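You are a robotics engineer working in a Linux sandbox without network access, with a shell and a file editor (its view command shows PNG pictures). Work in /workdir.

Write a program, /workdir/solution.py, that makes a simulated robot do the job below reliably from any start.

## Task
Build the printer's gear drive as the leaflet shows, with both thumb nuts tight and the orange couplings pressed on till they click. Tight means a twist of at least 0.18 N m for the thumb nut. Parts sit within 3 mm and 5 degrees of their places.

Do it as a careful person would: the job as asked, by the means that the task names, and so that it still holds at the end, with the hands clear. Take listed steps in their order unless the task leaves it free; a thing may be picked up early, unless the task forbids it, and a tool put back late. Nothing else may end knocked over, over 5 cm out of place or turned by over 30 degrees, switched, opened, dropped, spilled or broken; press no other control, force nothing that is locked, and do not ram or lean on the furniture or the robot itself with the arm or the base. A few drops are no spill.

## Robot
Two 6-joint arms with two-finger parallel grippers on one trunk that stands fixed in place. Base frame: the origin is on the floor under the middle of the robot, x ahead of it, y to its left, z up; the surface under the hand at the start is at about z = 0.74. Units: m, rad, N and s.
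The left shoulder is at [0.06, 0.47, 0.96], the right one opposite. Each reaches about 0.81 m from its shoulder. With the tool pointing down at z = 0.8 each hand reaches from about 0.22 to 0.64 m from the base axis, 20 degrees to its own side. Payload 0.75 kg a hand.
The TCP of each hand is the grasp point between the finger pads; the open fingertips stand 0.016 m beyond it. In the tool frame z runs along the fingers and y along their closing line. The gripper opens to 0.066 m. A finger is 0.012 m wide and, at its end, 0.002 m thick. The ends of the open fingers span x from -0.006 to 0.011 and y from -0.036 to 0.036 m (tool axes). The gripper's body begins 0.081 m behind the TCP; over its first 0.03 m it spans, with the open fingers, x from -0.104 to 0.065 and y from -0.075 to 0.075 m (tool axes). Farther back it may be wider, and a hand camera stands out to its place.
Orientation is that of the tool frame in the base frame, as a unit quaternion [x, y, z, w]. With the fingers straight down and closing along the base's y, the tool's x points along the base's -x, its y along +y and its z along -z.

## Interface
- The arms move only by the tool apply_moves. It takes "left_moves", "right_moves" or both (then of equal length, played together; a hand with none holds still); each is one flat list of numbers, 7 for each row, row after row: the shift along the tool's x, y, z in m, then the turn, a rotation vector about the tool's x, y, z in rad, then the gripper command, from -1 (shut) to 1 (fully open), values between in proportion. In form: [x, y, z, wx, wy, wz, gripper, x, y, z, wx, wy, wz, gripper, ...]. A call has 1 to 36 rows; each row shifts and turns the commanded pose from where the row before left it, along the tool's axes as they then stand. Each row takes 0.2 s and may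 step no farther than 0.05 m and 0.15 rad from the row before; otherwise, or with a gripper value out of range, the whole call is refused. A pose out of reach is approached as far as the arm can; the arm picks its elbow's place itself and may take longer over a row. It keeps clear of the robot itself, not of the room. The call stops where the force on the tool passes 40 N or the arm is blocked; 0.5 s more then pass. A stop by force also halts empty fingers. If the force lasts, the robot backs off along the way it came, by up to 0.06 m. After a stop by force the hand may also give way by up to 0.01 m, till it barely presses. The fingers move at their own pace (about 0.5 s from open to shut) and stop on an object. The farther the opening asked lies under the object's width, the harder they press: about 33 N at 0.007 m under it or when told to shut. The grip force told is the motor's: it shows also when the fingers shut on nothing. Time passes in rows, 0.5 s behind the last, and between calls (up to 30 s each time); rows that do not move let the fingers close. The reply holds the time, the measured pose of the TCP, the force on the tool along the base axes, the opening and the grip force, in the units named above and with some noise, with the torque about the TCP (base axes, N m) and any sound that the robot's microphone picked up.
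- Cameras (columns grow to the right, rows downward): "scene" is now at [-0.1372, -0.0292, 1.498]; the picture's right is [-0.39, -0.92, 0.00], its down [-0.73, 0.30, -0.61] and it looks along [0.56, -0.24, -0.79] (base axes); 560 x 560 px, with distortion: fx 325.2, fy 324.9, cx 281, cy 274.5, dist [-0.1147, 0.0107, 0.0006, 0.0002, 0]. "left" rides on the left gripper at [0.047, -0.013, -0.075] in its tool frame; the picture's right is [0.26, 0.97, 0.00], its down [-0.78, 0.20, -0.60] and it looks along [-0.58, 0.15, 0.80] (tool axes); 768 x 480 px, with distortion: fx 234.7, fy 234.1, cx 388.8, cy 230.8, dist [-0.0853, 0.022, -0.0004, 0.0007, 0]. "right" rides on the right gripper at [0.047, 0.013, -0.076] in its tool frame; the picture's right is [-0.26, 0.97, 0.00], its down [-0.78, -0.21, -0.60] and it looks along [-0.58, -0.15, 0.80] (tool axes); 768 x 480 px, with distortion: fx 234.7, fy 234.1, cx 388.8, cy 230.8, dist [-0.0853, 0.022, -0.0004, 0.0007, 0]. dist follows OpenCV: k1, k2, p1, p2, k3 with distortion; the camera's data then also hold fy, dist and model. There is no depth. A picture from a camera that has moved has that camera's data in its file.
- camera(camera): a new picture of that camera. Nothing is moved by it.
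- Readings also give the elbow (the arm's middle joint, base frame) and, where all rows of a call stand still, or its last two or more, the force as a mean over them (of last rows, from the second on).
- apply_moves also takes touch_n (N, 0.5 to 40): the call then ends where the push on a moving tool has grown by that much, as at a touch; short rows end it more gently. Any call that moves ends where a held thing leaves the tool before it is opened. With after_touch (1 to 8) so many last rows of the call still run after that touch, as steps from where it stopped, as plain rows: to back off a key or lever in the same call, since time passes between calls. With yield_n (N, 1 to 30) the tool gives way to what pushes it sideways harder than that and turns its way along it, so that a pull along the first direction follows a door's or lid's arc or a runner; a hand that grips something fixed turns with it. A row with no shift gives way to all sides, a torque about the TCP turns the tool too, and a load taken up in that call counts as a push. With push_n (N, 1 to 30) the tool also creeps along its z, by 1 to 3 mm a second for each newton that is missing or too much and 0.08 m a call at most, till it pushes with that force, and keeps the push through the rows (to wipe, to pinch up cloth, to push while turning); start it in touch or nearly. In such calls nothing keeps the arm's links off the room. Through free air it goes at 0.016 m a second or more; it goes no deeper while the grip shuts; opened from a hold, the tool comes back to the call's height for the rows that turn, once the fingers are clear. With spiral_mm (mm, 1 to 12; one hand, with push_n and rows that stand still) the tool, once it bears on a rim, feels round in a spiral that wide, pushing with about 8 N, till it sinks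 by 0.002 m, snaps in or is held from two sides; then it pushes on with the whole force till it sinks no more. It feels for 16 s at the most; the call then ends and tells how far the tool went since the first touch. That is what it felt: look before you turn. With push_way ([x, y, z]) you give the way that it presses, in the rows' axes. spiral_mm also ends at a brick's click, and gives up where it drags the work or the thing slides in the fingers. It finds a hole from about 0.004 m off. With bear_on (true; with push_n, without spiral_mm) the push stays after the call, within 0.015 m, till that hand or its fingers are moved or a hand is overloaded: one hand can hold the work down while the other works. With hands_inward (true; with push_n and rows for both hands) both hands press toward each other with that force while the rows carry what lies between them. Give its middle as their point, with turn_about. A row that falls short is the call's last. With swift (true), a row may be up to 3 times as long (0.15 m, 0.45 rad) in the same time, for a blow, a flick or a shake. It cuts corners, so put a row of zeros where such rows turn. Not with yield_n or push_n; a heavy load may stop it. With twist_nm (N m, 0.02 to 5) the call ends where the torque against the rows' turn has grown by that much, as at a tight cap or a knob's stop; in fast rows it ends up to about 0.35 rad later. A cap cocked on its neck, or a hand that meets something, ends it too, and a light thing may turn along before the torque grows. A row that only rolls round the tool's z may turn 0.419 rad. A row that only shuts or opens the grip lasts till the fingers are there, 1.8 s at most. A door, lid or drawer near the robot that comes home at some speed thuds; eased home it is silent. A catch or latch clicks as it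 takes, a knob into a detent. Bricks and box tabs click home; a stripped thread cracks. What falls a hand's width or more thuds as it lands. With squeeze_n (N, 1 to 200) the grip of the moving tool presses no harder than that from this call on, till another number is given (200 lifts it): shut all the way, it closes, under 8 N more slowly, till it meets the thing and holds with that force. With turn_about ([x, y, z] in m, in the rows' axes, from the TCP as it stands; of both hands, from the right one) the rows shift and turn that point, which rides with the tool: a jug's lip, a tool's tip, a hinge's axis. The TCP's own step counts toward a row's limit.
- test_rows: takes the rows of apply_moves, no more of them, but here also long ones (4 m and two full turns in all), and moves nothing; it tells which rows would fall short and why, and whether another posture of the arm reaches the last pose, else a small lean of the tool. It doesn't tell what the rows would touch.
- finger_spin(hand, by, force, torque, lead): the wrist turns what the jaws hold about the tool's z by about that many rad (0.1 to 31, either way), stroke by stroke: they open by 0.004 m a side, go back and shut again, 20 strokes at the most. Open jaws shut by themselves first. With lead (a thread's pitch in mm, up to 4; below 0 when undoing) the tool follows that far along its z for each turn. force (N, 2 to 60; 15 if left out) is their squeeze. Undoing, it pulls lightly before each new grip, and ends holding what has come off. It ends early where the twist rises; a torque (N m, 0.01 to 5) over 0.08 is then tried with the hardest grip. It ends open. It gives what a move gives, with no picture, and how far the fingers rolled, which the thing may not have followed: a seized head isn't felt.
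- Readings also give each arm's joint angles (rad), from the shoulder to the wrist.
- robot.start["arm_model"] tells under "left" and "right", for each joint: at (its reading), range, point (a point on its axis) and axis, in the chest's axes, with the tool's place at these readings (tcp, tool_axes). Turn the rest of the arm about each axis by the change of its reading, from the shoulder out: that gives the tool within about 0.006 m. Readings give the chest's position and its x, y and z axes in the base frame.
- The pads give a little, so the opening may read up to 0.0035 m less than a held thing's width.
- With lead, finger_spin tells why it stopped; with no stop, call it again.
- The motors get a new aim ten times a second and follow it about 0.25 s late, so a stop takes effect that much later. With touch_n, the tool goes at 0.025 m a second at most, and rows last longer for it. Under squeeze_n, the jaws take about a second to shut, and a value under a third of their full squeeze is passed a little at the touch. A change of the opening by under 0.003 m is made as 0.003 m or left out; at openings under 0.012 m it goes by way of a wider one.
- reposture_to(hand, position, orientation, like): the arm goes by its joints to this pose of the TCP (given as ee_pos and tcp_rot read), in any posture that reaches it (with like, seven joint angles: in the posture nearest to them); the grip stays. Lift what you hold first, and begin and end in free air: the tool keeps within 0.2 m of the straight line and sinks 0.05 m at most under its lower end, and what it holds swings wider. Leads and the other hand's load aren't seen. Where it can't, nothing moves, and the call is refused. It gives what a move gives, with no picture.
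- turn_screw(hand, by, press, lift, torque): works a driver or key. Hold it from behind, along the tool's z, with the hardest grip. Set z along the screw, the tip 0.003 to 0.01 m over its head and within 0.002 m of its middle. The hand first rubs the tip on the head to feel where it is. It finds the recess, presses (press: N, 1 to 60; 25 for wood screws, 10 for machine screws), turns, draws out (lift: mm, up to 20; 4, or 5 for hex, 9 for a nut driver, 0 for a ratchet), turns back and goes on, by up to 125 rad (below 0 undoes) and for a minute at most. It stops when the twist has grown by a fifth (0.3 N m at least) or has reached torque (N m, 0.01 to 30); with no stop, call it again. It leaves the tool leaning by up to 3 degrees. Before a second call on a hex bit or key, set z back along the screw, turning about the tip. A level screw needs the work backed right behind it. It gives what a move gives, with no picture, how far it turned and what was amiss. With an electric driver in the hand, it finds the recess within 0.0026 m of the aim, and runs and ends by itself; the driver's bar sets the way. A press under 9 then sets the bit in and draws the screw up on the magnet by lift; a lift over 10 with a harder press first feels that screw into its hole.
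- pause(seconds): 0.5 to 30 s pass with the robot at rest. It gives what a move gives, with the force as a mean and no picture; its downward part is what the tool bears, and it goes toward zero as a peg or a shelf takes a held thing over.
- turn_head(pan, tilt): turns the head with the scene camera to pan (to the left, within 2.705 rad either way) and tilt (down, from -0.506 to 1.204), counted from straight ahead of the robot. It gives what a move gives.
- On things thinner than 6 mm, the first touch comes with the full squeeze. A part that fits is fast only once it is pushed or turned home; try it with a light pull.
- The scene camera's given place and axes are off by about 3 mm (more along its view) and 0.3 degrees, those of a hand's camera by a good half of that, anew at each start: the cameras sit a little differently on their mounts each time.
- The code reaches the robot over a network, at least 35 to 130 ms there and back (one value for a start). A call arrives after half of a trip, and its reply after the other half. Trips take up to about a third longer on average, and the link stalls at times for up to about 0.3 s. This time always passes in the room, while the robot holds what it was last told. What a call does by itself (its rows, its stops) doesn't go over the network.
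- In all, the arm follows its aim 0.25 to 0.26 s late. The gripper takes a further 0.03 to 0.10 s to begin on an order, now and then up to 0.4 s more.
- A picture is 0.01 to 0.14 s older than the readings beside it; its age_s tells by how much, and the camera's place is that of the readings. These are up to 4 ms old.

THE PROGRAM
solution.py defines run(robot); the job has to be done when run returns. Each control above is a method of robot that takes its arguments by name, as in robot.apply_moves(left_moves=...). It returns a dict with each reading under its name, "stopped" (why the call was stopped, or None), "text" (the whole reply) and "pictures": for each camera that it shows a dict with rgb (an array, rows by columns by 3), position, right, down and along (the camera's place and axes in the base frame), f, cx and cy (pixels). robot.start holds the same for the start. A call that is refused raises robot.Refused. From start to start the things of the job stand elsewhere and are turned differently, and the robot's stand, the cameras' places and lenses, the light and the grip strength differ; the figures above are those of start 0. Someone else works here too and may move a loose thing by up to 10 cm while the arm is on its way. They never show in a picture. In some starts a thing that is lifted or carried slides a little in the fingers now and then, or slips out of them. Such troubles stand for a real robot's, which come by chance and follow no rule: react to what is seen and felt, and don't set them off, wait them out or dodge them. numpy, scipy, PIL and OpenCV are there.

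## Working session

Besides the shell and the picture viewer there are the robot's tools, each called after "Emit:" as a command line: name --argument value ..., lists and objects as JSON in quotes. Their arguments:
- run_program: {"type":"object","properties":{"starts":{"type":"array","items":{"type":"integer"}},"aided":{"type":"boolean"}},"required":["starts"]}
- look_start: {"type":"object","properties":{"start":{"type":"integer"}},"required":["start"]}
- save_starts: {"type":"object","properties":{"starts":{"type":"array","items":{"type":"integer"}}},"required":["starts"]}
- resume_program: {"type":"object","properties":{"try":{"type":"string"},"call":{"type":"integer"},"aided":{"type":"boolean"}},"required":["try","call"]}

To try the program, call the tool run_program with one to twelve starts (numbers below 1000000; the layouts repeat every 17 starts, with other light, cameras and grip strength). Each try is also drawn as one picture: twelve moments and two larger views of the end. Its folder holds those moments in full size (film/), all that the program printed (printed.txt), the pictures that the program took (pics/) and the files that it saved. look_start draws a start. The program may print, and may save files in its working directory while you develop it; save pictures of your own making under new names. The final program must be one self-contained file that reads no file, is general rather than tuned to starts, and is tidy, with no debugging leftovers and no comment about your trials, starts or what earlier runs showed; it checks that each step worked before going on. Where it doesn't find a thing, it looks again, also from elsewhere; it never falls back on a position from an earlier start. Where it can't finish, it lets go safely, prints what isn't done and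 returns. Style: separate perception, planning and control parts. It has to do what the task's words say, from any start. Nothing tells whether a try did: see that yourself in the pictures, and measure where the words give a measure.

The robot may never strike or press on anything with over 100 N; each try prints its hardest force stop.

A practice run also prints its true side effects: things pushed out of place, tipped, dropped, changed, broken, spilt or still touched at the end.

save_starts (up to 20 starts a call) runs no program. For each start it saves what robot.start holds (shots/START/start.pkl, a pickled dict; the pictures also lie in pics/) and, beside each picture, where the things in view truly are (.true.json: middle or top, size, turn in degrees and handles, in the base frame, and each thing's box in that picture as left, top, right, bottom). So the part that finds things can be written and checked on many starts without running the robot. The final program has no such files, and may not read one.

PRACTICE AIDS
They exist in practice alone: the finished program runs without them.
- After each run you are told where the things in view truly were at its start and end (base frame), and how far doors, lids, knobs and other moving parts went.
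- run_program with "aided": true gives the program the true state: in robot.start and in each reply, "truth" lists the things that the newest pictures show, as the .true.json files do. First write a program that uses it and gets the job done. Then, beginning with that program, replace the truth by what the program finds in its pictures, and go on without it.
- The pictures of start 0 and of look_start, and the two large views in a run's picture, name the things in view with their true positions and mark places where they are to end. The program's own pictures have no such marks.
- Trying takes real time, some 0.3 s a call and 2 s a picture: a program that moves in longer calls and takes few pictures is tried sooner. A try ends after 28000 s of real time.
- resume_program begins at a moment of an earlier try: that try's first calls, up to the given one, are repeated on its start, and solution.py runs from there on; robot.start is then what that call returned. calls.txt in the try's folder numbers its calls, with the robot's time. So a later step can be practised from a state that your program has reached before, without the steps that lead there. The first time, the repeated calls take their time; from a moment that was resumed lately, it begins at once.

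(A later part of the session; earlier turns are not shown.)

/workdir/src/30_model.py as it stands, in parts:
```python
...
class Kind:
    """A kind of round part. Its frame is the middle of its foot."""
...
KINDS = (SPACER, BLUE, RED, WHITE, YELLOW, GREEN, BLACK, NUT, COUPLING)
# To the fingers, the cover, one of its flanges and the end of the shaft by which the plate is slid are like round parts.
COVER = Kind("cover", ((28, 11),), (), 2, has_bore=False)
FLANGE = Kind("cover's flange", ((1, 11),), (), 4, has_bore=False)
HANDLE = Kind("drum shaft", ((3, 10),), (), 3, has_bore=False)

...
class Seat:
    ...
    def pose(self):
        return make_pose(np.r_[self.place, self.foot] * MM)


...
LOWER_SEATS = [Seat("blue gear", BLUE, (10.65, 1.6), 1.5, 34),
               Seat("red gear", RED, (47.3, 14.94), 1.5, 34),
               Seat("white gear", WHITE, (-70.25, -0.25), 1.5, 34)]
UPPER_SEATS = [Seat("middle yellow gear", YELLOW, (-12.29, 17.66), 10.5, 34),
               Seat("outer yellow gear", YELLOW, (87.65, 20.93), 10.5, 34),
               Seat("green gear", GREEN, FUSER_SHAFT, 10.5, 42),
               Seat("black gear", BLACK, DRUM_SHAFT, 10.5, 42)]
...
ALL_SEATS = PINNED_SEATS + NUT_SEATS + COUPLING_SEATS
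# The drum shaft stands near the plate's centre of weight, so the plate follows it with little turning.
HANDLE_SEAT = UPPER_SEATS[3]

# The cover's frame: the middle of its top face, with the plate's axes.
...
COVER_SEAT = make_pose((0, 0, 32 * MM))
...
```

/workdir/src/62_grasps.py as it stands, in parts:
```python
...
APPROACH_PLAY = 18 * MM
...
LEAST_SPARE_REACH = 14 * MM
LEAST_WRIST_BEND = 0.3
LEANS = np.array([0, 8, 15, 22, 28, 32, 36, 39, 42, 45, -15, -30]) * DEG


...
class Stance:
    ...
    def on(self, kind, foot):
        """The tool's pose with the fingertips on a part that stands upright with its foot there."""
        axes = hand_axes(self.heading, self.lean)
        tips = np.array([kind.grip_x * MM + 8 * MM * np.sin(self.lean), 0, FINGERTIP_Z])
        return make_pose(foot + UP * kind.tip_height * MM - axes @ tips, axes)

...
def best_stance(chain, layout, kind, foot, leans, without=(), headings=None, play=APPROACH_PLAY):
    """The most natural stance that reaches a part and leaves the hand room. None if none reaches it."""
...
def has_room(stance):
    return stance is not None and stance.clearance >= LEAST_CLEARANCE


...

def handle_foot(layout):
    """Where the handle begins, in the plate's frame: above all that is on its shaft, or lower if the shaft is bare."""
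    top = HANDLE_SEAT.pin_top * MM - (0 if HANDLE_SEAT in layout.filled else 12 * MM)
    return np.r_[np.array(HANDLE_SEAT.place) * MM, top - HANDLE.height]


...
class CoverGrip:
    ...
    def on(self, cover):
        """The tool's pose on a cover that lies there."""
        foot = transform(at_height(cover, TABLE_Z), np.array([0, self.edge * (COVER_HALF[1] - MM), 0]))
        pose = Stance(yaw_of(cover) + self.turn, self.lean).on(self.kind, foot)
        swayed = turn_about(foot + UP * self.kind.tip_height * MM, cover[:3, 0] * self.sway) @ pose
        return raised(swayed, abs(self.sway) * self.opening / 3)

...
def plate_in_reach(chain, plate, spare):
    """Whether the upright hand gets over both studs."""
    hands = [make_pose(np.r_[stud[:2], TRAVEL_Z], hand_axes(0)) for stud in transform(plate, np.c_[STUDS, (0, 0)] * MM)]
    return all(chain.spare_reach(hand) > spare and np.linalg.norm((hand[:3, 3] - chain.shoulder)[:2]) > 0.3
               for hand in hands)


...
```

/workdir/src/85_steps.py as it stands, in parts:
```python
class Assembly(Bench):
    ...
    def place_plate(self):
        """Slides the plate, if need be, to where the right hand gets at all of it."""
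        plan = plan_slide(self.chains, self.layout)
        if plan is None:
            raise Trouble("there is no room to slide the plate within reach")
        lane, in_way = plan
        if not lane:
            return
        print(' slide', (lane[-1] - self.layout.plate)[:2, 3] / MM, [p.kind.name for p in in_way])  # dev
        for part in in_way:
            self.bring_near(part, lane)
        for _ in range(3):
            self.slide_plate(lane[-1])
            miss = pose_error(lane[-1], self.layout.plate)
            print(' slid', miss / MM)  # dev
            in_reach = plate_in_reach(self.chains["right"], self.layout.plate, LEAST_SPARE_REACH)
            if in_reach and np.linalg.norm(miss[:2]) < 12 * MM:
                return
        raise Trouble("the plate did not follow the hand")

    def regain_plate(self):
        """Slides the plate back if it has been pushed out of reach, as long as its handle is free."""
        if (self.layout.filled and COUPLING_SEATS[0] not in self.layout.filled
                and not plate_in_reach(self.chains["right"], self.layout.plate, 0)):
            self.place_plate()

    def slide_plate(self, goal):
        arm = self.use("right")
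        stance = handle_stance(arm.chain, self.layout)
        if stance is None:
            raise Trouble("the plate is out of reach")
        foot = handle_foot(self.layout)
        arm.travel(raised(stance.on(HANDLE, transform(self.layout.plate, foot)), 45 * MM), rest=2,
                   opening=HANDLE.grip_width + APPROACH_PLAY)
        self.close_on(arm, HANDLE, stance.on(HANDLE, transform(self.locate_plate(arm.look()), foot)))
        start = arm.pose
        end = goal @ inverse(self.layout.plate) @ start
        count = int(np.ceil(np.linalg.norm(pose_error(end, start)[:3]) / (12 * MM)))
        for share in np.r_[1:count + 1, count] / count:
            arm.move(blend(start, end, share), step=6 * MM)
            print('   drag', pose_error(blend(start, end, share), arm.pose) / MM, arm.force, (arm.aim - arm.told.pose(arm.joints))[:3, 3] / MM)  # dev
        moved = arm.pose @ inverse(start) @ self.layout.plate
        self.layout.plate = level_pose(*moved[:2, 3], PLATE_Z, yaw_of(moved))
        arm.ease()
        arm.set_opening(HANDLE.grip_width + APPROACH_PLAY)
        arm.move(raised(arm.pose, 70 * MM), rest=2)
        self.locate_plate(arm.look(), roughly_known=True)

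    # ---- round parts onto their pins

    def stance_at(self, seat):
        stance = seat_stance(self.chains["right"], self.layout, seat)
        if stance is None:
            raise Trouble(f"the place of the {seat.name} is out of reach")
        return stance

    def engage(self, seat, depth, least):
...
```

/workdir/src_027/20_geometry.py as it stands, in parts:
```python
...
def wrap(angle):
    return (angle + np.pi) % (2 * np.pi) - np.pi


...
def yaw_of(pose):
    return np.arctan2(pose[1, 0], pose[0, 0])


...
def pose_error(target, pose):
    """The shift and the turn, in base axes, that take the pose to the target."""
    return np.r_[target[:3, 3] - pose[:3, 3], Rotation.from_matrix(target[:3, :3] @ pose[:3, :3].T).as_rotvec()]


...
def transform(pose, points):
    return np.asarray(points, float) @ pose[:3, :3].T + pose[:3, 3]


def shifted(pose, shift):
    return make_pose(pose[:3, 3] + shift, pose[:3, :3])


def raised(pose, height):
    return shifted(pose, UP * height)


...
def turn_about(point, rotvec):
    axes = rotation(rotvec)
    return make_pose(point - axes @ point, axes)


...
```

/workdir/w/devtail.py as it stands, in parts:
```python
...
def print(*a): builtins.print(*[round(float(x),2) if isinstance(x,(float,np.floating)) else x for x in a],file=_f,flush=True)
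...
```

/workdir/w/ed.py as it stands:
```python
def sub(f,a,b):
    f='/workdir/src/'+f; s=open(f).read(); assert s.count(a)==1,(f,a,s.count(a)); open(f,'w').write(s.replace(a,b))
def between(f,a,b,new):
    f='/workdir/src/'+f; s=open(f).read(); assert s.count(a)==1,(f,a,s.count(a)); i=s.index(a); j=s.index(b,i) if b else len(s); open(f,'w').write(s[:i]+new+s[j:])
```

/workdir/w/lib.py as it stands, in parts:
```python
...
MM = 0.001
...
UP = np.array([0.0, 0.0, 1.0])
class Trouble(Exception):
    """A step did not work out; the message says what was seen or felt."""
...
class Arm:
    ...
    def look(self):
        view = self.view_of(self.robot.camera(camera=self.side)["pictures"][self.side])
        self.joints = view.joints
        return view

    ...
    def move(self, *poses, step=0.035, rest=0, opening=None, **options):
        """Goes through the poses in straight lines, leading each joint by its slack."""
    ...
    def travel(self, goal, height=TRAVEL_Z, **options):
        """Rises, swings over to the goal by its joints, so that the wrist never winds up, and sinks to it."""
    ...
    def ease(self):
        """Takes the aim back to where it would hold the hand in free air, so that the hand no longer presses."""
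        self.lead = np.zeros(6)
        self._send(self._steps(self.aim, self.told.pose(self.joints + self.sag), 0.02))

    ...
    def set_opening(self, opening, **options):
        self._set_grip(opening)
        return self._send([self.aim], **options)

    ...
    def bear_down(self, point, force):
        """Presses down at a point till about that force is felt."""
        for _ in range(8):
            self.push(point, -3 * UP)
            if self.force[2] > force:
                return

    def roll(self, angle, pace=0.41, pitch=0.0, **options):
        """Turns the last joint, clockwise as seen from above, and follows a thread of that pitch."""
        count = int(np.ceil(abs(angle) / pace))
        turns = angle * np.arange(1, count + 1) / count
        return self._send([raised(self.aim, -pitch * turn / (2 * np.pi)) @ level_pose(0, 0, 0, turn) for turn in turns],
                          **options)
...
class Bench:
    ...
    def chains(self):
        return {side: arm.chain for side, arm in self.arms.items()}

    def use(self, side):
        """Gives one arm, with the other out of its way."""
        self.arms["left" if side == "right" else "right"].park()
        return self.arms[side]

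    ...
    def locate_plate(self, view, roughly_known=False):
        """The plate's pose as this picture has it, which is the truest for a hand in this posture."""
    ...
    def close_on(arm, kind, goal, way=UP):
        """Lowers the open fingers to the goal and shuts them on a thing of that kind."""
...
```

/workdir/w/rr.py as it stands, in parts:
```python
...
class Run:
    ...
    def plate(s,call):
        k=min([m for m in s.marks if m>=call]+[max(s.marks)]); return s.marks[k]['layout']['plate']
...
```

```bash
cd /workdir/w; cat > cof.py <<'E'
import numpy as np
from scipy.optimize import least_squares
D=(-37.4,-12.2);T=(-0.8,9.6)
data=[(D,-101,(-40,-100),.096),(D,-92,(-20,-120),.118),(D,76.45,(-20,-110),-.053),(D,98.5,(-60,-60),-.2155),
(T,-90,(-30,-60),-.111),(T,-92,(-20,-120),-.19),(T,-95,(-20,-50),-.108),(T,-89.65,(-20,-100),-.177),(T,-97,(-10,-100),-.148),(T,76.4,(-20,-110),.013),(T,98.5,(-60,-60),.113),(T,92.2,(-60,-60),.087),(T,-87.7,(-40,-30),-.098)]
def turn(p,yaw,s,c):
    r=np.array(p)-c[:2]; th=np.radians(yaw); t0=th
    for k in range(20):
        R=np.array([[np.cos(th),-np.sin(th)],[np.sin(th),np.cos(th)]]); w=R@r
        th+=(w[0]*s[1]-w[1]*s[0])/20/(c[2]**2+r@r)
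    return th-t0
f=least_squares(lambda c:[turn(p,y,s,c)-t for p,y,s,t in data],[-15,0,100])
print(f.x,np.round(f.fun,3))
for p in [D,T,(10.65,1.6),(-12.3,17.7)]:
    print(p,[round(turn(p,y,s,f.x),2) for _,y,s,_ in data])
E
python3 cof.py; sed -n 1,60p ../src/55_layout.py
```

```text
[ -9.34634339  -4.81263743 106.33270715] [ 0.028  0.007  0.006  0.035  0.015  0.034  0.033  0.041  0.029  0.127
 -0.003  0.028  0.031]
(-37.4, -12.2) [np.float64(0.12), np.float64(0.12), np.float64(-0.05), np.float64(-0.18), np.float64(0.11), np.float64(0.12), np.float64(0.07), np.float64(0.12), np.float64(0.06), np.float64(-0.05), np.float64(-0.18), np.float64(-0.17), np.float64(0.11)]
(-0.8, 9.6) [np.float64(-0.14), np.float64(-0.16), np.float64(0.14), np.float64(0.11), np.float64(-0.1), np.float64(-0.16), np.float64(-0.07), np.float64(-0.14), np.float64(-0.12), np.float64(0.14), np.float64(0.11), np.float64(0.12), np.float64(-0.07)]
(10.65, 1.6) [np.float64(-0.08), np.float64(-0.08), np.float64(0.06), np.float64(0.15), np.float64(-0.08), np.float64(-0.08), np.float64(-0.05), np.float64(-0.08), np.float64(-0.05), np.float64(0.05), np.float64(0.15), np.float64(0.14), np.float64(-0.08)]
(-12.3, 17.7) [np.float64(-0.2), np.float64(-0.23), np.float64(0.21), np.float64(0.07), np.float64(-0.11), np.float64(-0.23), np.float64(-0.1), np.float64(-0.19), np.float64(-0.19), np.float64(0.21), np.float64(0.07), np.float64(0.09), np.float64(-0.05)]
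# ---- all that stands on the table

@dataclass
class Layout:
    """What is known of the table. The cover is None while it is in the hand or on the plate."""
    plate: np.ndarray
    cover: np.ndarray
    parts: list
    filled: list
    covered: bool = False
    mat: np.ndarray = None  # its least and greatest x and y
    foreign: np.ndarray = field(default_factory=lambda: np.ones(GRID.shape[:2]))  # the distance to other things
    misses: list = field(default_factory=list)  # parts that were not there on a close look

    def sheets(self):
        """The pose, half size and top of each flat thing."""
        sheets = [(self.plate, PLATE_HALF, PLATE_Z)]
        if self.cover is not None:
            sheets.append((self.cover, COVER_HALF, TABLE_Z + COVER_THICKNESS + FLANGE_HEIGHT))
        if self.covered:
            seat = self.plate @ COVER_SEAT
            sheets.append((seat, COVER_HALF, seat[2, 3]))
            sheets += [(seat @ make_pose((0, side * (COVER_HALF[1] - MM), 0)), np.array([FLANGE_HALF_LENGTH, MM]),
                        seat[2, 3] + FLANGE_HEIGHT) for side in (-1, 1)]
        return sheets

    def posts(self, without=()):
        """The middle of the top and the radius of each upright cylinder."""
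        posts = [(transform(self.plate, PINION), PINION_RADIUS)]
        posts += [(transform(self.plate, np.r_[seat.place, seat.pin_top] * MM), PIN_RADIUS)
                  for seat in PINNED_SEATS if seat not in without]
        standing = [(self.plate @ seat.pose, seat.kind) for seat in self.filled]
        standing += [(part.pose, part.kind) for part in self.parts if part not in without]
        return posts + [(pose[:3, 3] + UP * top, radius) for pose, kind in standing for radius, _, top in kind.stack]

    def solids(self):
        """Boxes round the plate with all that is on it, and round the cover."""
        solids = [sheet_solid(self.plate, PLATE_HALF, TABLE_Z - PLATE_Z, 0),
                  sheet_solid(self.plate, np.array([118, 25]) * MM, 0, 42 * MM)]
        if self.filled:
            solids.append(sheet_solid(self.plate, np.array([120, 42]) * MM, 0, 20 * MM))
        if self.covered:
            solids.append(sheet_solid(self.plate, COVER_HALF, 30 * MM, 52 * MM))
        if self.cover is not None:
            solids.append(sheet_solid(self.cover, COVER_HALF, -COVER_THICKNESS, FLANGE_HEIGHT))
        return solids

    def part_solids(self):
        """Boxes round the loose parts, with some room for error."""
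        return [sheet_solid(part.pose, np.full(2, part.kind.radius + 6 * MM), 0, part.kind.height) for part in self.parts]

    def without_plate(self):
        return replace(self, plate=shifted(self.plate, (2, 0, 0)))

    def on_mat(self, points):
        """How far each of the points lies within the mat's edges."""
        return np.minimum(points[..., :2] - self.mat[0], self.mat[1] - points[..., :2]).min(axis=-1)

    def foreign_distance(self, points):
        cells = np.moveaxis((points[..., :2] - GRID[0, 0]) / GRID_STEP, -1, 0)
```

```bash
cd /workdir/w; cat > e1.py <<'E'
from ed import *
sub('30_model.py','''# To the fingers, the cover, one of its flanges and the end of the shaft by which the plate is slid are like round parts.''','''# To the fingers, the cover, one of its flanges and the end of a pin by which the plate is slid are like round parts.''')
sub('30_model.py','''HANDLE = Kind("drum shaft",''','''HANDLE = Kind("plate's pin",''')
sub('30_model.py','''# The drum shaft stands near the plate's centre of weight, so the plate follows it with little turning.
HANDLE_SEAT = UPPER_SEATS[3]
''','''# The pins by which the plate is slid. They stand on either side of the middle of its feet's friction.
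HANDLE_SEATS = (LOWER_SEATS[0], UPPER_SEATS[3])
FRICTION_MIDDLE, FRICTION_RADIUS = np.array([-9, -5, 0]) * MM, 106 * MM
''')
between('62_grasps.py','def handle_foot(layout):','@dataclass\nclass CoverGrip','''@dataclass
class Drag:
    """A stretch of the plate's slide: the hand takes a pin, whose end begins at the foot, and shifts it."""
    foot: np.ndarray  # in the plate's frame
    stance: Stance
    shift: np.ndarray
    turn: float  # by which the plate swings round the pin on the way


def plan_drag(chain, layout, goal):
    """The next stretch on the way to the goal, by the pin that leaves the plate least turned. None without a pin."""
    drags = []
    for seat in HANDLE_SEATS:
        bare = seat not in layout.filled
        top = seat.pin_top * MM - (12 * MM if bare else 0)
        foot = np.r_[np.array(seat.place) * MM, top - HANDLE.height]
        stance = best_stance(chain, layout, HANDLE, transform(layout.plate, foot), LEANS[:5], [seat])
        if stance and (bare or foot[2] >= COVER_SEAT[2, 3] - MM):
            way = transform(goal, foot) - transform(layout.plate, foot)
            shift = way / max(np.ceil(np.linalg.norm(way) / LONGEST_DRAG), 1)
            lever = layout.plate[:3, :3] @ ((foot - FRICTION_MIDDLE) * [1, 1, 0])
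            drags.append(Drag(foot, stance, shift, np.cross(lever, shift)[2] / (FRICTION_RADIUS ** 2 + lever @ lever)))
    return min(drags, default=None, key=lambda drag: (not has_room(drag.stance),
                                                      abs(wrap(yaw_of(layout.plate) + drag.turn - yaw_of(goal)))))


''')
sub('62_grasps.py','LEAST_WRIST_BEND = 0.3\n','LEAST_WRIST_BEND = 0.3\nLONGEST_DRAG = 50 * MM\n')
between('85_steps.py','        for _ in range(3):\n            self.slide_plate(lane[-1])','    def regain_plate','''        for _ in range(8):
            self.drag_plate(lane[-1])
            miss = pose_error(lane[-1], self.layout.plate)
            print(' slid', miss / MM)  # dev
            if np.linalg.norm(miss[:2]) < 10 * MM:
                break
        if not plate_in_reach(self.chains["right"], self.layout.plate, LEAST_SPARE_REACH):
            raise Trouble("the plate did not follow the hand")

''')
between('85_steps.py','    def slide_plate(self, goal):','    # ---- round parts onto','''    def drag_plate(self, goal):
        """Slides the plate by one of its pins, a stretch of the way to the goal."""
        arm, layout = self.use("right"), self.layout
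        drag = plan_drag(arm.chain, layout, goal)
        if drag is None:
            raise Trouble("the plate is out of reach")
        print('   by', drag)  # dev
        arm.travel(raised(drag.stance.on(HANDLE, transform(layout.plate, drag.foot)), 45 * MM), rest=2,
                   opening=HANDLE.grip_width + APPROACH_PLAY)
        pin = transform(self.locate_plate(arm.look()), drag.foot)
        self.close_on(arm, HANDLE, drag.stance.on(HANDLE, pin))
        start, count = arm.pose, int(np.ceil(np.linalg.norm(drag.shift) / (12 * MM)))
        for share in np.r_[1:count + 1, count] / count:
            arm.move(shifted(start, share * drag.shift), step=6 * MM)
            print('   drag', pose_error(shifted(start, share * drag.shift), arm.pose) / MM, arm.force, (arm.aim - arm.told.pose(arm.joints))[:3, 3] / MM)  # dev
        layout.plate = shifted(turn_about(pin, UP * drag.turn) @ layout.plate, (arm.pose - start)[:3, 3] * [1, 1, 0])
        arm.ease()
        arm.set_opening(HANDLE.grip_width + APPROACH_PLAY)
        arm.move(raised(arm.pose, 70 * MM), rest=2)
        self.locate_plate(arm.look(), roughly_known=True)

''')
E
python3 e1.py; cd ..; grep -n "def turn_about" -A8 src/20_geometry.py; python3 w/build.py last=1; cat w/build.py; cat w/pl.py
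```

```text
71:def turn_about(point, rotvec):
72-    axes = rotation(rotvec)
73-    return make_pose(point - axes @ point, axes)
74-
75-
76-def turn_between(source, target):
77-    """The shortest rotation vector that takes one unit vector to another."""
78-    normal = np.cross(source, target)
79-    size = np.linalg.norm(normal)
"""build.py final | build.py [resume=RUN:CALL] [last=N] [extra files]"""
import glob,sys,pickle,base64,zlib,re
text='\n\n\n'.join(open(f).read().strip('\n') for f in sorted(glob.glob('/workdir/src/*.py')))+'\n'
clean=''.join(l for l in text.splitlines(True) if not l.rstrip().endswith('# dev'))
open('/workdir/w/lib.py','w').write(clean); open('/workdir/w/libd.py','w').write(text)
opt=dict(a.split('=') for a in sys.argv[1:] if '=' in a); files=[a for a in sys.argv[1:] if a.endswith('.py')]
if 'final' in sys.argv: out=clean
else:
    blob=''
    if 'resume' in opt:
        r,c=opt['resume'].split(':'); blob=base64.b64encode(zlib.compress(pickle.load(open(f'/workdir/runs/{r}/marks.pkl','rb'))[int(c)])).decode()
    out=text+f'\n\nRESUME={blob!r}\nLAST={opt.get("last",None)}\n'+open('/workdir/w/devtail.py').read()+''.join('\n\n'+open(f).read() for f in files)
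open('/workdir/solution.py','w').write(out); compile(out,'solution.py','exec')
import sys; sys.path.insert(0,'/workdir/w')
from lm import *
KN={k.name:k for k in KINDS}
def getlay(k):
    ch,plate,cover,parts,mat,foreign=pickle.load(open(f'/workdir/w/lay{k}.pkl','rb'))
    return ch,Layout(plate,cover,[Part(KN[n],p) for n,p in parts],[],False,mat,foreign)
def sim(k):
    t0=time.time(); ch,L=getlay(k); out=[]; im,px=draw(L)
    def transfer(p,lane=()):
        T=plan_transfer(ch,L,p,lane)
        if T is None: out.append(f'!!{p.kind.name[:5]}{p.place}'); cv2.circle(im,px(p.place),12,(255,0,255),2); return
        out.append(f'{p.kind.name[:5]}:{T.side[0]}{T.take.lean/DEG:.0f}/{T.take.clearance/MM:.0f}'); cv2.arrowedLine(im,px(p.place),px(T.spot),(255,0,0) if T.side=='left' else (0,160,0),1); p.place=T.spot[:2]
    if 1:
        r=plan_slide(ch,L)
        if r is None: out.append('!!noslide')
        elif r[0]:
            lane,way=r
            for p in way: transfer(p,lane)
            out.append(f'SLIDE{(lane[-1]-L.plate)[:2,3]*100}'); L.plate=lane[-1]
            cv2.polylines(im,[np.array([px(p) for p in transform(L.plate,[(a*.13,b*.055,0) for a,b in((1,1),(1,-1),(-1,-1),(-1,1))])])],True,(0,140,255),1)
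    st=[]
    for seat in ALL_SEATS:
        if seat is NUT_SEATS[0]: L.cover=None; L.covered=True
        c=[(p,best_stance(ch['right'],L,p.kind,p.pose[:3,3],[0],[p])) for p in L.parts if p.kind is seat.kind]
        p,s=max(c,key=lambda o:o[1].clearance if o[1] else -1)
        if not has_room(s): transfer(p)
        elif s.clearance<.008: out.append(f'({p.kind.name[:5]} {s.clearance/MM:.0f})')
        s=seat_stance(ch['right'],L,seat); st.append(f'{wrap(s.heading-yaw_of(L.plate)-np.pi/2)/DEG:.0f}/{s.clearance/MM:.0f}' if s else '!!')
        L.parts.remove(p); L.filled.append(seat)
    print(k,' '.join(out),' '.join(st) if '!!' in st else '',round(time.time()-t0,1)); cv2.putText(im,str(k),(3,14),0,.5,(0,200,0),2); return im
if __name__=='__main__': mont([sim(k) for k in (map(int,sys.argv[1:]) if sys.argv[1:] else range(17))],'/workdir/w/a.png',cols=4)
```

Emit:
run_program --starts '[401,403,410,411,315]'

```text
start 401: the program ran to its end; ended at 174 s after 143 calls; force stops 0; side effects: none; picture: runs/029_start401/film.png
truly, at the start (base frame, m): drive plate middle [0.557, -0.222, 0.778], turned -101.0 degrees; white double gear middle [0.481, 0.014, 0.753], turned 159.0 degrees; black drum gear middle [0.453, -0.443, 0.749], turned -44.0 degrees; yellow idler gear middle [0.333, 0.128, 0.749], turned 70.0 degrees; tall blue gear middle [0.314, -0.562, 0.753], turned 71.0 degrees; red double gear middle [0.575, -0.49, 0.753], turned 88.0 degrees; green fuser gear middle [0.337, -0.031, 0.749], turned 132.0 degrees; yellow idler gear middle [0.597, -0.585, 0.749], turned 142.0 degrees; gear cover middle [0.375, -0.222, 0.745], turned 96.0 degrees; brass spacer middle [0.508, -0.054, 0.755], turned 166.0 degrees; brass spacer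 middle [0.387, -0.555, 0.755], turned -71.0 degrees; thumb nut middle [0.425, 0.085, 0.747], turned 86.0 degrees; drive coupling middle [0.543, -0.009, 0.749], turned 176.0 degrees; thumb nut middle [0.322, -0.393, 0.747], turned -138.0 degrees; drive coupling middle [0.287, -0.48, 0.749], turned -146.0 degrees; leaflet middle [0.769, -0.175, 0.873], turned -90.0 degrees
truly, at the end (base frame, m): drive plate middle [0.518, -0.329, 0.778], turned -103.0 degrees; white double gear middle [0.481, 0.014, 0.753], turned 159.0 degrees; black drum gear middle [0.44, -0.509, 0.749], turned -54.0 degrees; yellow idler gear middle [0.333, 0.128, 0.749], turned 70.0 degrees; tall blue gear middle [0.314, -0.562, 0.753], turned 71.0 degrees; red double gear middle [0.53, -0.529, 0.753], turned 74.0 degrees; green fuser gear middle [0.337, -0.031, 0.749], turned 132.0 degrees; yellow idler gear middle [0.597, -0.585, 0.749], turned 142.0 degrees; gear cover middle [0.375, -0.222, 0.745], turned 96.0 degrees; brass spacer middle [0.508, -0.054, 0.755], turned 166.0 degrees; brass spacer middle [0.387, -0.555, 0.755], turned -71.0 degrees; thumb nut middle [0.425, 0.085, 0.747], turned 86.0 degrees; drive coupling middle [0.543, -0.009, 0.749], turned 176.0 degrees; thumb nut middle [0.322, -0.393, 0.747], turned -138.0 degrees; drive coupling middle [0.287, -0.48, 0.749], turned -146.0 degrees; gear chart middle [0.756, -0.571, 0.816], turned -102.0 degrees

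start 403: the program ran to its end; ended at 197 s after 166 calls; force stops 0; side effects: none; picture: runs/029_start403/film.png
truly, at the start (base frame, m): drive plate middle [0.496, -0.106, 0.778], turned -92.0 degrees; white double gear middle [0.61, 0.16, 0.753], turned 120.0 degrees; black drum gear middle [0.544, -0.352, 0.749], turned -138.0 degrees; yellow idler gear middle [0.348, 0.218, 0.749], turned -104.0 degrees; tall blue gear middle [0.622, -0.305, 0.753], turned 8.0 degrees; red double gear middle [0.456, -0.289, 0.753], turned 103.0 degrees; green fuser gear middle [0.362, 0.114, 0.749], turned -15.0 degrees; yellow idler gear middle [0.444, -0.454, 0.749], turned 77.0 degrees; gear cover middle [0.34, -0.119, 0.745], turned -82.0 degrees; brass spacer middle [0.494, 0.07, 0.755], turned -50.0 degrees; brass spacer middle [0.428, -0.352, 0.755], turned -54.0 degrees; thumb nut middle [0.596, 0.037, 0.747], turned -158.0 degrees; drive coupling middle [0.434, 0.122, 0.749], turned 10.0 degrees; thumb nut middle [0.412, -0.553, 0.747], turned 169.0 degrees; drive coupling middle [0.337, -0.37, 0.749], turned -157.0 degrees
truly, at the end (base frame, m): drive plate middle [0.479, -0.232, 0.778], turned -93.0 degrees; white double gear middle [0.61, 0.16, 0.753], turned 120.0 degrees; black drum gear middle [0.59, -0.379, 0.749], turned -142.0 degrees; yellow idler gear middle [0.348, 0.218, 0.749], turned -104.0 degrees; tall blue gear middle [0.622, -0.305, 0.753], turned 8.0 degrees; red double gear middle [0.53, -0.449, 0.753], turned 80.0 degrees; green fuser gear middle [0.362, 0.114, 0.749], turned -15.0 degrees; yellow idler gear middle [0.444, -0.454, 0.749], turned 77.0 degrees; gear cover middle [0.34, -0.119, 0.745], turned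 -82.0 degrees; brass spacer middle [0.494, 0.07, 0.755], turned -50.0 degrees; brass spacer middle [0.402, -0.398, 0.755], turned -59.0 degrees; thumb nut middle [0.596, 0.037, 0.747], turned -158.0 degrees; drive coupling middle [0.434, 0.122, 0.749], turned 10.0 degrees; thumb nut middle [0.412, -0.553, 0.747], turned 169.0 degrees; drive coupling middle [0.337, -0.37, 0.749], turned -157.0 degrees; gear chart middle [0.718, -0.588, 0.816], turned -117.0 degrees

start 410: the program ran to its end; ended at 177 s after 141 calls; force stops 0; side effects: none; picture: runs/029_start410/film.png
truly, at the start (base frame, m): drive plate middle [0.504, -0.17, 0.778], turned 76.0 degrees; white double gear middle [0.503, 0.038, 0.753], turned 4.0 degrees; black drum gear middle [0.492, -0.401, 0.749], turned -3.0 degrees; yellow idler gear middle [0.484, 0.146, 0.749], turned 104.0 degrees; tall blue gear middle [0.279, -0.16, 0.753], turned 130.0 degrees; red double gear middle [0.606, -0.37, 0.753], turned -100.0 degrees; green fuser gear middle [0.348, 0.021, 0.749], turned -155.0 degrees; yellow idler gear middle [0.466, -0.483, 0.749], turned 59.0 degrees; gear cover middle [0.367, -0.171, 0.745], turned -95.0 degrees; brass spacer middle [0.432, 0.105, 0.755], turned -48.0 degrees; brass spacer middle [0.415, -0.405, 0.755], turned -71.0 degrees; thumb nut middle [0.665, 0.093, 0.747], turned 150.0 degrees; drive coupling middle [0.412, 0.011, 0.749], turned -171.0 degrees; thumb nut middle [0.413, -0.508, 0.747], turned -85.0 degrees; drive coupling middle [0.339, -0.351, 0.749], turned 26.0 degrees; leaflet middle [0.757, -0.177, 0.873], turned -89.0 degrees
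truly, at the end (base frame, m): drive plate middle [0.484, -0.28, 0.778], turned 76.0 degrees; white double gear middle [0.503, 0.038, 0.753], turned 4.0 degrees; black drum gear middle [0.552, -0.471, 0.749], turned -12.0 degrees; yellow idler gear middle [0.484, 0.146, 0.749], turned 104.0 degrees; tall blue gear middle [0.279, -0.16, 0.753], turned 130.0 degrees; red double gear middle [0.606, -0.37, 0.753], turned -100.0 degrees; green fuser gear middle [0.348, 0.021, 0.749], turned -155.0 degrees; yellow idler gear middle [0.466, -0.483, 0.749], turned 59.0 degrees; gear cover middle [0.367, -0.171, 0.745], turned -95.0 degrees; brass spacer middle [0.432, 0.105, 0.755], turned -48.0 degrees; brass spacer middle [0.39, -0.44, 0.755], turned -75.0 degrees; thumb nut middle [0.665, 0.093, 0.747], turned 150.0 degrees; drive coupling middle [0.412, 0.011, 0.749], turned -171.0 degrees; thumb nut middle [0.413, -0.508, 0.747], turned -85.0 degrees; drive coupling middle [0.339, -0.351, 0.749], turned 26.0 degrees

start 411: the program ran to its end; ended at 148 s after 107 calls; force stops 0; side effects: none; picture: runs/029_start411/film.png
truly, at the start (base frame, m): drive plate middle [0.523, -0.155, 0.778], turned 99.0 degrees; white double gear middle [0.414, 0.072, 0.753], turned 63.0 degrees; black drum gear middle [0.291, -0.49, 0.749], turned -45.0 degrees; yellow idler gear middle [0.296, 0.14, 0.749], turned 4.0 degrees; tall blue gear middle [0.594, -0.426, 0.753], turned 151.0 degrees; red double gear middle [0.528, -0.354, 0.753], turned -31.0 degrees; green fuser gear middle [0.41, 0.284, 0.749], turned -50.0 degrees; yellow idler gear middle [0.634, -0.367, 0.749], turned 7.0 degrees; gear cover middle [0.311, -0.09, 0.745], turned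 -95.0 degrees; brass spacer middle [0.335, 0.069, 0.755], turned -12.0 degrees; brass spacer middle [0.621, -0.249, 0.755], turned 162.0 degrees; thumb nut middle [0.57, 0.225, 0.747], turned 161.0 degrees; drive coupling middle [0.286, 0.227, 0.749], turned 74.0 degrees; thumb nut middle [0.452, -0.514, 0.747], turned 15.0 degrees; drive coupling middle [0.506, -0.478, 0.749], turned -52.0 degrees
truly, at the end (base frame, m): drive plate middle [0.465, -0.212, 0.778], turned 94.0 degrees; white double gear middle [0.414, 0.072, 0.753], turned 63.0 degrees; black drum gear middle [0.291, -0.49, 0.749], turned -45.0 degrees; yellow idler gear middle [0.296, 0.14, 0.749], turned 4.0 degrees; tall blue gear middle [0.594, -0.426, 0.753], turned 151.0 degrees; red double gear middle [0.519, -0.4, 0.753], turned -36.0 degrees; green fuser gear middle [0.41, 0.284, 0.749], turned -50.0 degrees; yellow idler gear middle [0.634, -0.367, 0.749], turned 7.0 degrees; gear cover middle [0.311, -0.09, 0.745], turned -95.0 degrees; brass spacer middle [0.335, 0.069, 0.755], turned -12.0 degrees; brass spacer middle [0.621, -0.249, 0.755], turned 162.0 degrees; thumb nut middle [0.57, 0.225, 0.747], turned 161.0 degrees; drive coupling middle [0.286, 0.227, 0.749], turned 74.0 degrees; thumb nut middle [0.452, -0.514, 0.747], turned 15.0 degrees; drive coupling middle [0.506, -0.478, 0.749], turned -52.0 degrees; gear chart middle [0.746, -0.529, 0.816], turned -85.0 degrees

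start 315: the program ran to its end; ended at 104 s after 66 calls; force stops 0; side effects: none; picture: runs/029_start315/film.png
truly, at the start (base frame, m): drive plate middle [0.414, -0.101, 0.778], turned -87.0 degrees; white double gear middle [0.314, 0.209, 0.753], turned 132.0 degrees; black drum gear middle [0.275, -0.465, 0.749], turned 0.0 degrees; yellow idler gear middle [0.514, 0.045, 0.749], turned 37.0 degrees; tall blue gear middle [0.507, -0.093, 0.753], turned 157.0 degrees; red double gear middle [0.259, -0.331, 0.753], turned 3.0 degrees; green fuser gear middle [0.411, 0.118, 0.749], turned 75.0 degrees; yellow idler gear middle [0.431, -0.343, 0.749], turned -157.0 degrees; gear cover middle [0.243, -0.146, 0.745], turned -83.0 degrees; brass spacer middle [0.326, 0.044, 0.755], turned 119.0 degrees; brass spacer middle [0.313, -0.393, 0.755], turned -162.0 degrees; drive coupling middle [0.329, 0.306, 0.749], turned 107.0 degrees; thumb nut middle [0.376, -0.296, 0.747], turned 180.0 degrees; drive coupling middle [0.41, -0.448, 0.749], turned 93.0 degrees; leaflet middle [0.679, -0.084, 0.873], turned -89.0 degrees
truly, at the end (base frame, m): drive plate middle [0.375, -0.131, 0.778], turned -99.0 degrees; white double gear middle [0.314, 0.209, 0.753], turned 132.0 degrees; black drum gear middle [0.275, -0.465, 0.749], turned 0.0 degrees; yellow idler gear middle [0.514, 0.045, 0.749], turned 37.0 degrees; tall blue gear middle [0.507, -0.093, 0.753], turned 157.0 degrees; red double gear middle [0.259, -0.331, 0.753], turned 3.0 degrees; green fuser gear middle [0.411, 0.118, 0.749], turned 75.0 degrees; yellow idler gear middle [0.431, -0.343, 0.749], turned -157.0 degrees; gear cover middle [0.243, -0.146, 0.745], turned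 -83.0 degrees; brass spacer middle [0.326, 0.044, 0.755], turned 119.0 degrees; brass spacer middle [0.313, -0.393, 0.755], turned -162.0 degrees; drive coupling middle [0.329, 0.306, 0.749], turned 107.0 degrees; thumb nut middle [0.376, -0.296, 0.747], turned 180.0 degrees; drive coupling middle [0.41, -0.448, 0.749], turned 93.0 degrees; gear chart middle [0.662, -0.497, 0.816], turned -97.0 degrees
```

```bash
cd /workdir; for r in runs/029_*; do echo $r; grep -E "^ slid|^   by|turn=" $r/out.txt | cut -c1-260; done; tail -15 runs/029_start315/out.txt
```

```text
runs/029_start315
 slide [-40. -30.] []
   by Drag(foot=array([0.01, 0.  , 0.01]), stance=Stance(heading=np.float64(1.1424881156925628), lean=np.float64(0.0), clearance=np.float64(0.01213066466729041)), shift=array([-0.04, -0.03,  0.  ]), turn=np.float64(-0.08541174417514046))
 slid [ -0.89  -0.11   0.     0.     0.   196.37]
runs/029_start401
 slide [ -40. -100.] ['red gear', 'black gear']
   by Drag(foot=array([0.01, 0.  , 0.01]), stance=Stance(heading=np.float64(0.9675196758027936), lean=np.float64(0.0), clearance=np.float64(0.011105936615055052)), shift=array([-0.01, -0.03,  0.  ]), turn=np.float64(-0.031284595344588516))
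 slid [-28.85 -62.15   0.     0.     0.    49.15]
   by Drag(foot=array([-0.04, -0.01,  0.02]), stance=Stance(heading=np.float64(0.4748602802133735), lean=np.float64(0.0), clearance=np.float64(0.0129999999999999)), shift=array([-0.02, -0.03,  0.  ]), turn=np.float64(0.03784687300259952))
 slid [-12.45 -33.88   0.     0.     0.    -6.19]
   by Drag(foot=array([0.01, 0.  , 0.01]), stance=Stance(heading=np.float64(0.8713227913518453), lean=np.float64(0.0), clearance=np.float64(0.012127986357334301)), shift=array([-0.01, -0.03,  0.  ]), turn=np.float64(-0.030316413479895027))
 slid [-1.47  6.86  0.    0.    0.   36.77]
runs/029_start403
 slide [ -20. -120.] ['brass spacer', 'red gear', 'black gear']
   by Drag(foot=array([0.01, 0.  , 0.01]), stance=Stance(heading=np.float64(1.033648107837812), lean=np.float64(0.0), clearance=np.float64(0.012348848135608697)), shift=array([-0.01, -0.04,  0.  ]), turn=np.float64(-0.03172319803639103))
 slid [-13.71 -77.99   0.     0.     0.    26.61]
   by Drag(foot=array([-0.04, -0.01,  0.02]), stance=Stance(heading=np.float64(0.7142466993194564), lean=np.float64(0.0), clearance=np.float64(0.0129999999999999)), shift=array([-0.01, -0.04,  0.  ]), turn=np.float64(0.03532057294634289))
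 slid [ -9.02 -38.82   0.     0.     0.   -12.21]
   by Drag(foot=array([0.01, 0.  , 0.01]), stance=Stance(heading=np.float64(1.096070483242448), lean=np.float64(0.0), clearance=np.float64(0.01185642794368948)), shift=array([-0.01, -0.04,  0.  ]), turn=np.float64(-0.03610383382353053))
 slid [-3.05  6.14  0.    0.    0.   20.92]
runs/029_start410
 slide [ -20. -110.] ['brass spacer', 'black gear']
   by Drag(foot=array([-0.04, -0.01,  0.02]), stance=Stance(heading=np.float64(0.5230637230388072), lean=np.float64(0.0), clearance=np.float64(0.0129999999999999)), shift=array([-0.01, -0.04,  0.  ]), turn=np.float64(-0.01725254371891746))
 slid [-12.95 -74.13   0.     0.     0.    24.22]
   by Drag(foot=array([0.01, 0.  , 0.01]), stance=Stance(heading=np.float64(1.0785777172807791), lean=np.float64(0.0), clearance=np.float64(0.012373586817350162)), shift=array([-0.01, -0.04,  0.  ]), turn=np.float64(0.015868190820842006))
 slid [ -6.25 -37.29   0.     0.     0.    20.04]
   by Drag(foot=array([0.01, 0.  , 0.01]), stance=Stance(heading=np.float64(1.0226509422662777), lean=np.float64(0.0), clearance=np.float64(0.0129999999999999)), shift=array([-0.01, -0.04,  0.  ]), turn=np.float64(0.01591787425022771))
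 slid [ 0.21  0.95  0.    0.    0.   15.49]
runs/029_start411
 slide [-60. -60.] ['red gear']
   by Drag(foot=array([0.01, 0.  , 0.01]), stance=Stance(heading=np.float64(1.4767641262761861), lean=np.float64(0.0), clearance=np.float64(0.01252749687235041)), shift=array([-0.03, -0.03,  0.  ]), turn=np.float64(0.07173972258258693))
 slid [-28.8  -31.81   0.     0.     0.   -57.43]
   by Drag(foot=array([-0.04, -0.01,  0.02]), stance=Stance(heading=np.float64(0.8485698161797386), lean=np.float64(0.0), clearance=np.float64(0.012960137665951284)), shift=array([-0.03, -0.03,  0.  ]), turn=np.float64(-0.10192416538447466))
 slid [-2.21 -3.05  0.    0.    0.   73.85]
   by Drag(foot=array([0.01, 0.  , 0.01]), stance=Stance(heading=np.float64(1.1424881156925628), lean=np.float64(0.0), clearance=np.float64(0.01213066466729041)), shift=array([-0.04, -0.03,  0.  ]), turn=np.float64(-0.08541174417514046))
   # 51
   plate 188 189 [-0.09  0.26 -0.4  -0.7   0.76  0.4 ]
   at [ 0.    0.22 -0.09 -0.03 -1.1   0.14] [-7.7 -8.4  3. ]
   shut 5.6
   drag [-2.75 -1.89 -0.04 -8.15  8.05  7.26] [16.6 16.1 -7.4] [-2.8  -1.06  6.8 ]
   drag [-0.38  0.51 -0.09 -3.47  3.84 -3.13] [15.2 16.9 -7. ] [-3.39 -0.6   6.5 ]
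   drag [ 0.07  0.35 -0.08  3.59 -1.28  1.45] [15.1 14.  -5. ] [-3.8   0.03  6.26]
   drag [ 0.24  0.05 -0.05  5.97 -1.15 -0.57] [14.4 15.  -8.2] [-3.62 -0.04  6.05]
   drag [-0.06 -0.27 -0.38 -4.18  0.87 -2.91] [14.5 15.  -7.9] [-3.7  -0.46  5.53]
   drag [ 1.86  0.6  -0.25  0.99 -1.96 -5.4 ] [-4.5 -5.5  0.1] [-1.9  -1.14 -3.36]
   # 65
   plate 190 191 [  -0.54    1.56   -0.21    5.22    2.26 -111.37]
 slid [ -0.89  -0.11   0.     0.     0.   196.37]
MARK 66
```

```bash
cd /workdir; python3 - <<'E'
import sys; sys.path.insert(0,'w')
from ed import *
sub('62_grasps.py','LONGEST_DRAG = 50 * MM','LONGEST_DRAG = 40 * MM')
E
for r in runs/026_start303 runs/027_start412 runs/026_start315; do echo $r; grep -n -B8 -A2 -E "left the|leaves|slipped" $r/out.txt | cut -c1-200| head -30; done; grep -l -E "left the|slipped" runs/*/out.txt
```

```text
runs/026_start303
176- pick left white gear [498.83 169.93] -34.2 0.0 62.95 87.2
177-   # 256
178-   locate 1 50 84 24 24 0.99 0.38 [-0.75 -0.66] [-0.13  0.04] [-0.01  0.27  0.19]
179-   at [-0.96  1.46 -1.8   0.97  1.02  7.88] [-12.9   8.6   2.8]
180-   shut 11.2
181-   # 267
182-   bare 300 175 0
183-   HEARD 268 thud
184:white gear: the left arm stopped in row 6 (left hand): the held thing left the tool; the commanded pose is now the measured one
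185-TROUBLE 302.0
186-   # 274
runs/027_start412
183-red gear 362.2
184- pick right red gear [ 482.18 -460.76] 1.19 0.0 30.5 362.2
185-   # 289
186-   locate 1 53 86 24 24 1.0 0.54 [0.71 0.7 ] [0.37 0.13] [-0.16 -0.22 -0.17]
187-   at [ 0.26  0.46  0.53 -3.33 -0.6   1.51] [-1.1 -0.5 -5.8]
188-   shut 11.2
189-   # 296
190-   held [ 2.09  0.28 36.08] 29 61 [ 2.29  0.28 36.15] 18 19 [ 2.25 -0.43 36.15]
191:red gear: the right arm stopped in row 4 (right hand): the held thing left the tool; the commanded pose is now the measured one
192-TROUBLE 373.9
193-   # 302
runs/026_start315
384-   # 548
385-   cover 142 150 [ 0.05  1.08  0.   -0.   -0.01  9.06]
386-   # 550
387-   cover 118 125 [-0.06  0.18  0.   -0.   -0.01 -0.03]
388-   at [0.53 0.37 0.08 1.38 2.72 1.6 ] [ 3.1  6.5 -4.2]
389-   shut 1.5
390-   # 558
391-   cover 36 38 [ 0.03 -0.92 -0.48 -0.14 -0.81 -2.23]
392:cover: the right arm stopped in row 1 (right hand): the held thing left the tool; the commanded pose is now the measured one
393-TROUBLE 657.6
394-   put [ 271.77 -144.8 ] [ 0.33  0.02 -0.66] [1.8 3.  4.8] 0.0
runs/007_start0/out.txt
runs/019_start206/out.txt
runs/019_start207/out.txt
runs/019_start209/out.txt
runs/019_start210/out.txt
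runs/019_start211/out.txt
runs/019_start212/out.txt
runs/019_start214/out.txt
runs/019_start215/out.txt
runs/019_start216/out.txt
runs/019_start220/out.txt
runs/023_start302/out.txt
runs/023_start303/out.txt
runs/026_start303/out.txt
runs/026_start315/out.txt
runs/027_start401/out.txt
runs/027_start412/out.txt
```

```bash
cd /workdir; for r in runs/023_start302 runs/023_start303 runs/027_start401 runs/019_start206 runs/019_start207 runs/019_start210; do echo $r; grep -n -B5 -A1 -E "left the|leaves|slipped" $r/out.txt | cut -c1-160| head -16; done; grep -E "^ *(26[5-9]|270)\b" runs/026_start303/calls.txt | cut -c1-300; grep -E "^ *(29[5-9])\b" runs/027_start412/calls.txt | cut -c1-300
```

```text
runs/023_start302
391-   nip 1.15 0.12 23.8 [-2.7  0.   6.8]
392-   nip 1.53 0.19 21.1 [-3.3 -1.   0.1]
393-   nip 1.59 -0.09 19.8 [-1.4 -0.2  0.3]
394-   nip 1.63 -0.05 17.2 [ 4.8  2.4 -0.6]
395-   nip 1.67 -0.11 16.8 [-0.8  1.6 -0.8]
396:thumb nut at the pinion's end: the right arm stopped in row 4 (right hand): the held thing left the tool; the commanded pose is now the measured one
397-TROUBLE 655.5
runs/023_start303
173-   locate 1 49 84 24 24 0.99 0.33 [-0.85 -0.96] [-0.21 -0.27] [0.09 0.17 0.12]
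174-   at [-2.01  0.28 -0.62  6.23  6.45 -2.53] [-9.7  6.9  2.3]
175-   shut 11.2
176-   # 257
177-   bare 518 304 0
178:white gear: the left arm stopped in row 1 (left hand): the held thing left the tool; the commanded pose is now the measured one
179-TROUBLE 293.9
runs/027_start401
58-   drag [-0.32 -1.36 -0.24  1.48  2.79 -1.63] [18.2 12.3 -5.9] [  8.35 -28.25   7.45]
59-   drag [-0.38  2.12 -0.07 -1.08  4.53 11.4 ] [17.7 13.6 -4.3] [  6.89 -25.01   7.24]
60-   drag [-1.51  0.7  -0.2  -1.04  0.93  5.34] [19.2 12.1 -5.1] [  4.87 -24.08   6.92]
61-   drag [ -0.27   2.57  -0.37   4.22   1.62 -22.58] [18.8 10.8 -5.4] [  4.21 -22.03   6.43]
62-   drag [-0.26  0.33 -0.68  0.09 -0.8  -6.54] [18.5  8.3 -6.4] [  3.29 -20.65   5.65]
63:bringing the plate within reach: the right arm stopped in row 1 (right hand): the held thing left the tool; the commanded pose is now the measured one
64-TROUBLE 145.2
runs/019_start206
357-   nip -1.61 0.08 24.4
358-   nip -1.32 0.09 23.7
359-   nip -1.3 0.16 23.7
360-   nip -1.25 0.14 23.5
361-   nip -1.22 0.12 23.1
362:thumb nut at the pinion's end: the right arm stopped in row 3 (right hand): the held thing left the tool; the commanded pose is now the measured one
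363-TROUBLE 715.0
--
410-   plate 176 177 [-0.01  0.4   0.06  0.08  0.61  0.65]
411-   engage [ 0.27 -1.34  3.41] [ 0.19  0.29 -3.51] [2.3 2.2 6. ]
412-   # 635
413-   plate 146 150 [-0.02  0.18 -0.22 -0.82  2.2  -0.13]
414-   devlook 24 24 [-0.03  0.09 -3.11] [-0.03  0.08 -3.11]
415:thumb nut at the other end: the right arm stopped in row 6 (right hand): the held thing left the tool; the commanded pose is now the measured one
416-TROUBLE 850.6
runs/019_start207
326-   plate 86 86 [-0.41 -0.36  0.02  0.05  0.03 -0.96]
327-   engage [-0.2   0.33  2.76] [-0.54 -0.05 -2.34] [2.6 0.2 9.1]
328-   # 511
329-   plate 80 81 [-0.05 -0.23  0.   -0.51  0.08  0.56]
330-   devlook 24 24 [-0.41  0.6  -2.27] [-0.39  0.26 -2.27]
331:thumb nut at the pinion's end: the right arm stopped in row 8 (right hand): the held thing left the tool; the commanded pose is now the measured one
332-TROUBLE 634.5
--
428-   plate 156 180 [-0.42  0.19 -0.19 -0.3   0.48  1.14]
429-   engage [ 1.21 -1.06  3.83] [-0.17 -0.48 -3.66] [2.8 1.3 5.8]
430-   # 673
431-   plate 155 159 [ 0.24  0.01 -0.45 -1.55  2.72  1.05]
432-   devlook 24 24 [-0.23 -0.88 -3.27] [-0.31 -0.8  -3.27]
433:thumb nut at the other end: the right arm stopped in row 6 (right hand): the held thing left the tool; the commanded pose is now the measured one
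434-TROUBLE 956.3
runs/019_start210
311-   plate 98 98 [ 0.02 -0.09 -0.   -0.58  0.12 -0.09]
312-   engage [0.47 0.48 3.78] [-0.08  0.37 -3.41] [-2.  -0.1  7.3]
313-   # 470
314-   plate 90 91 [ 0.05  0.16 -0.01 -0.15  0.01 -1.61]
315-   devlook 24 24 [-0.   -0.18 -3.53] [-0.01 -0.22 -3.53]
316:thumb nut at the pinion's end: the right arm stopped in row 6 (right hand): the held thing left the tool; the commanded pose is now the measured one
317-TROUBLE 584.5
--
443-   plate 180 180 [ 0.26 -0.13  0.   -0.04  2.15  0.1 ]
444-   engage [-0.48 -0.48  5.52] [-0.26 -0.43 -1.71] [3.3 3.  2.4]
445-   # 674
446-   plate 160 160 [-0.15  0.04 -0.12 -0.76  3.38 -0.24]
447-   devlook 24 24 [-0.07 -0.15 -3.15] [-0.09 -0.13 -3.15]
448:thumb nut at the other end: the right arm stopped in row 5 (right hand): the held thing left the tool; the commanded pose is now the measured one
449-TROUBLE 912.4
265 312.9 s apply_moves
266 316.0 s apply_moves
267 316.1 s camera
268 318.4 s apply_moves
269 319.2 s apply_moves
270 320.1 s apply_moves
295 371.1 s apply_moves
296 371.2 s camera
297 372.1 s apply_moves
298 373.9 s apply_moves
299 374.7 s apply_moves
```

```bash
cd /workdir; python3 w/build.py; cp -r src src_030
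```

```text
(no output)
```

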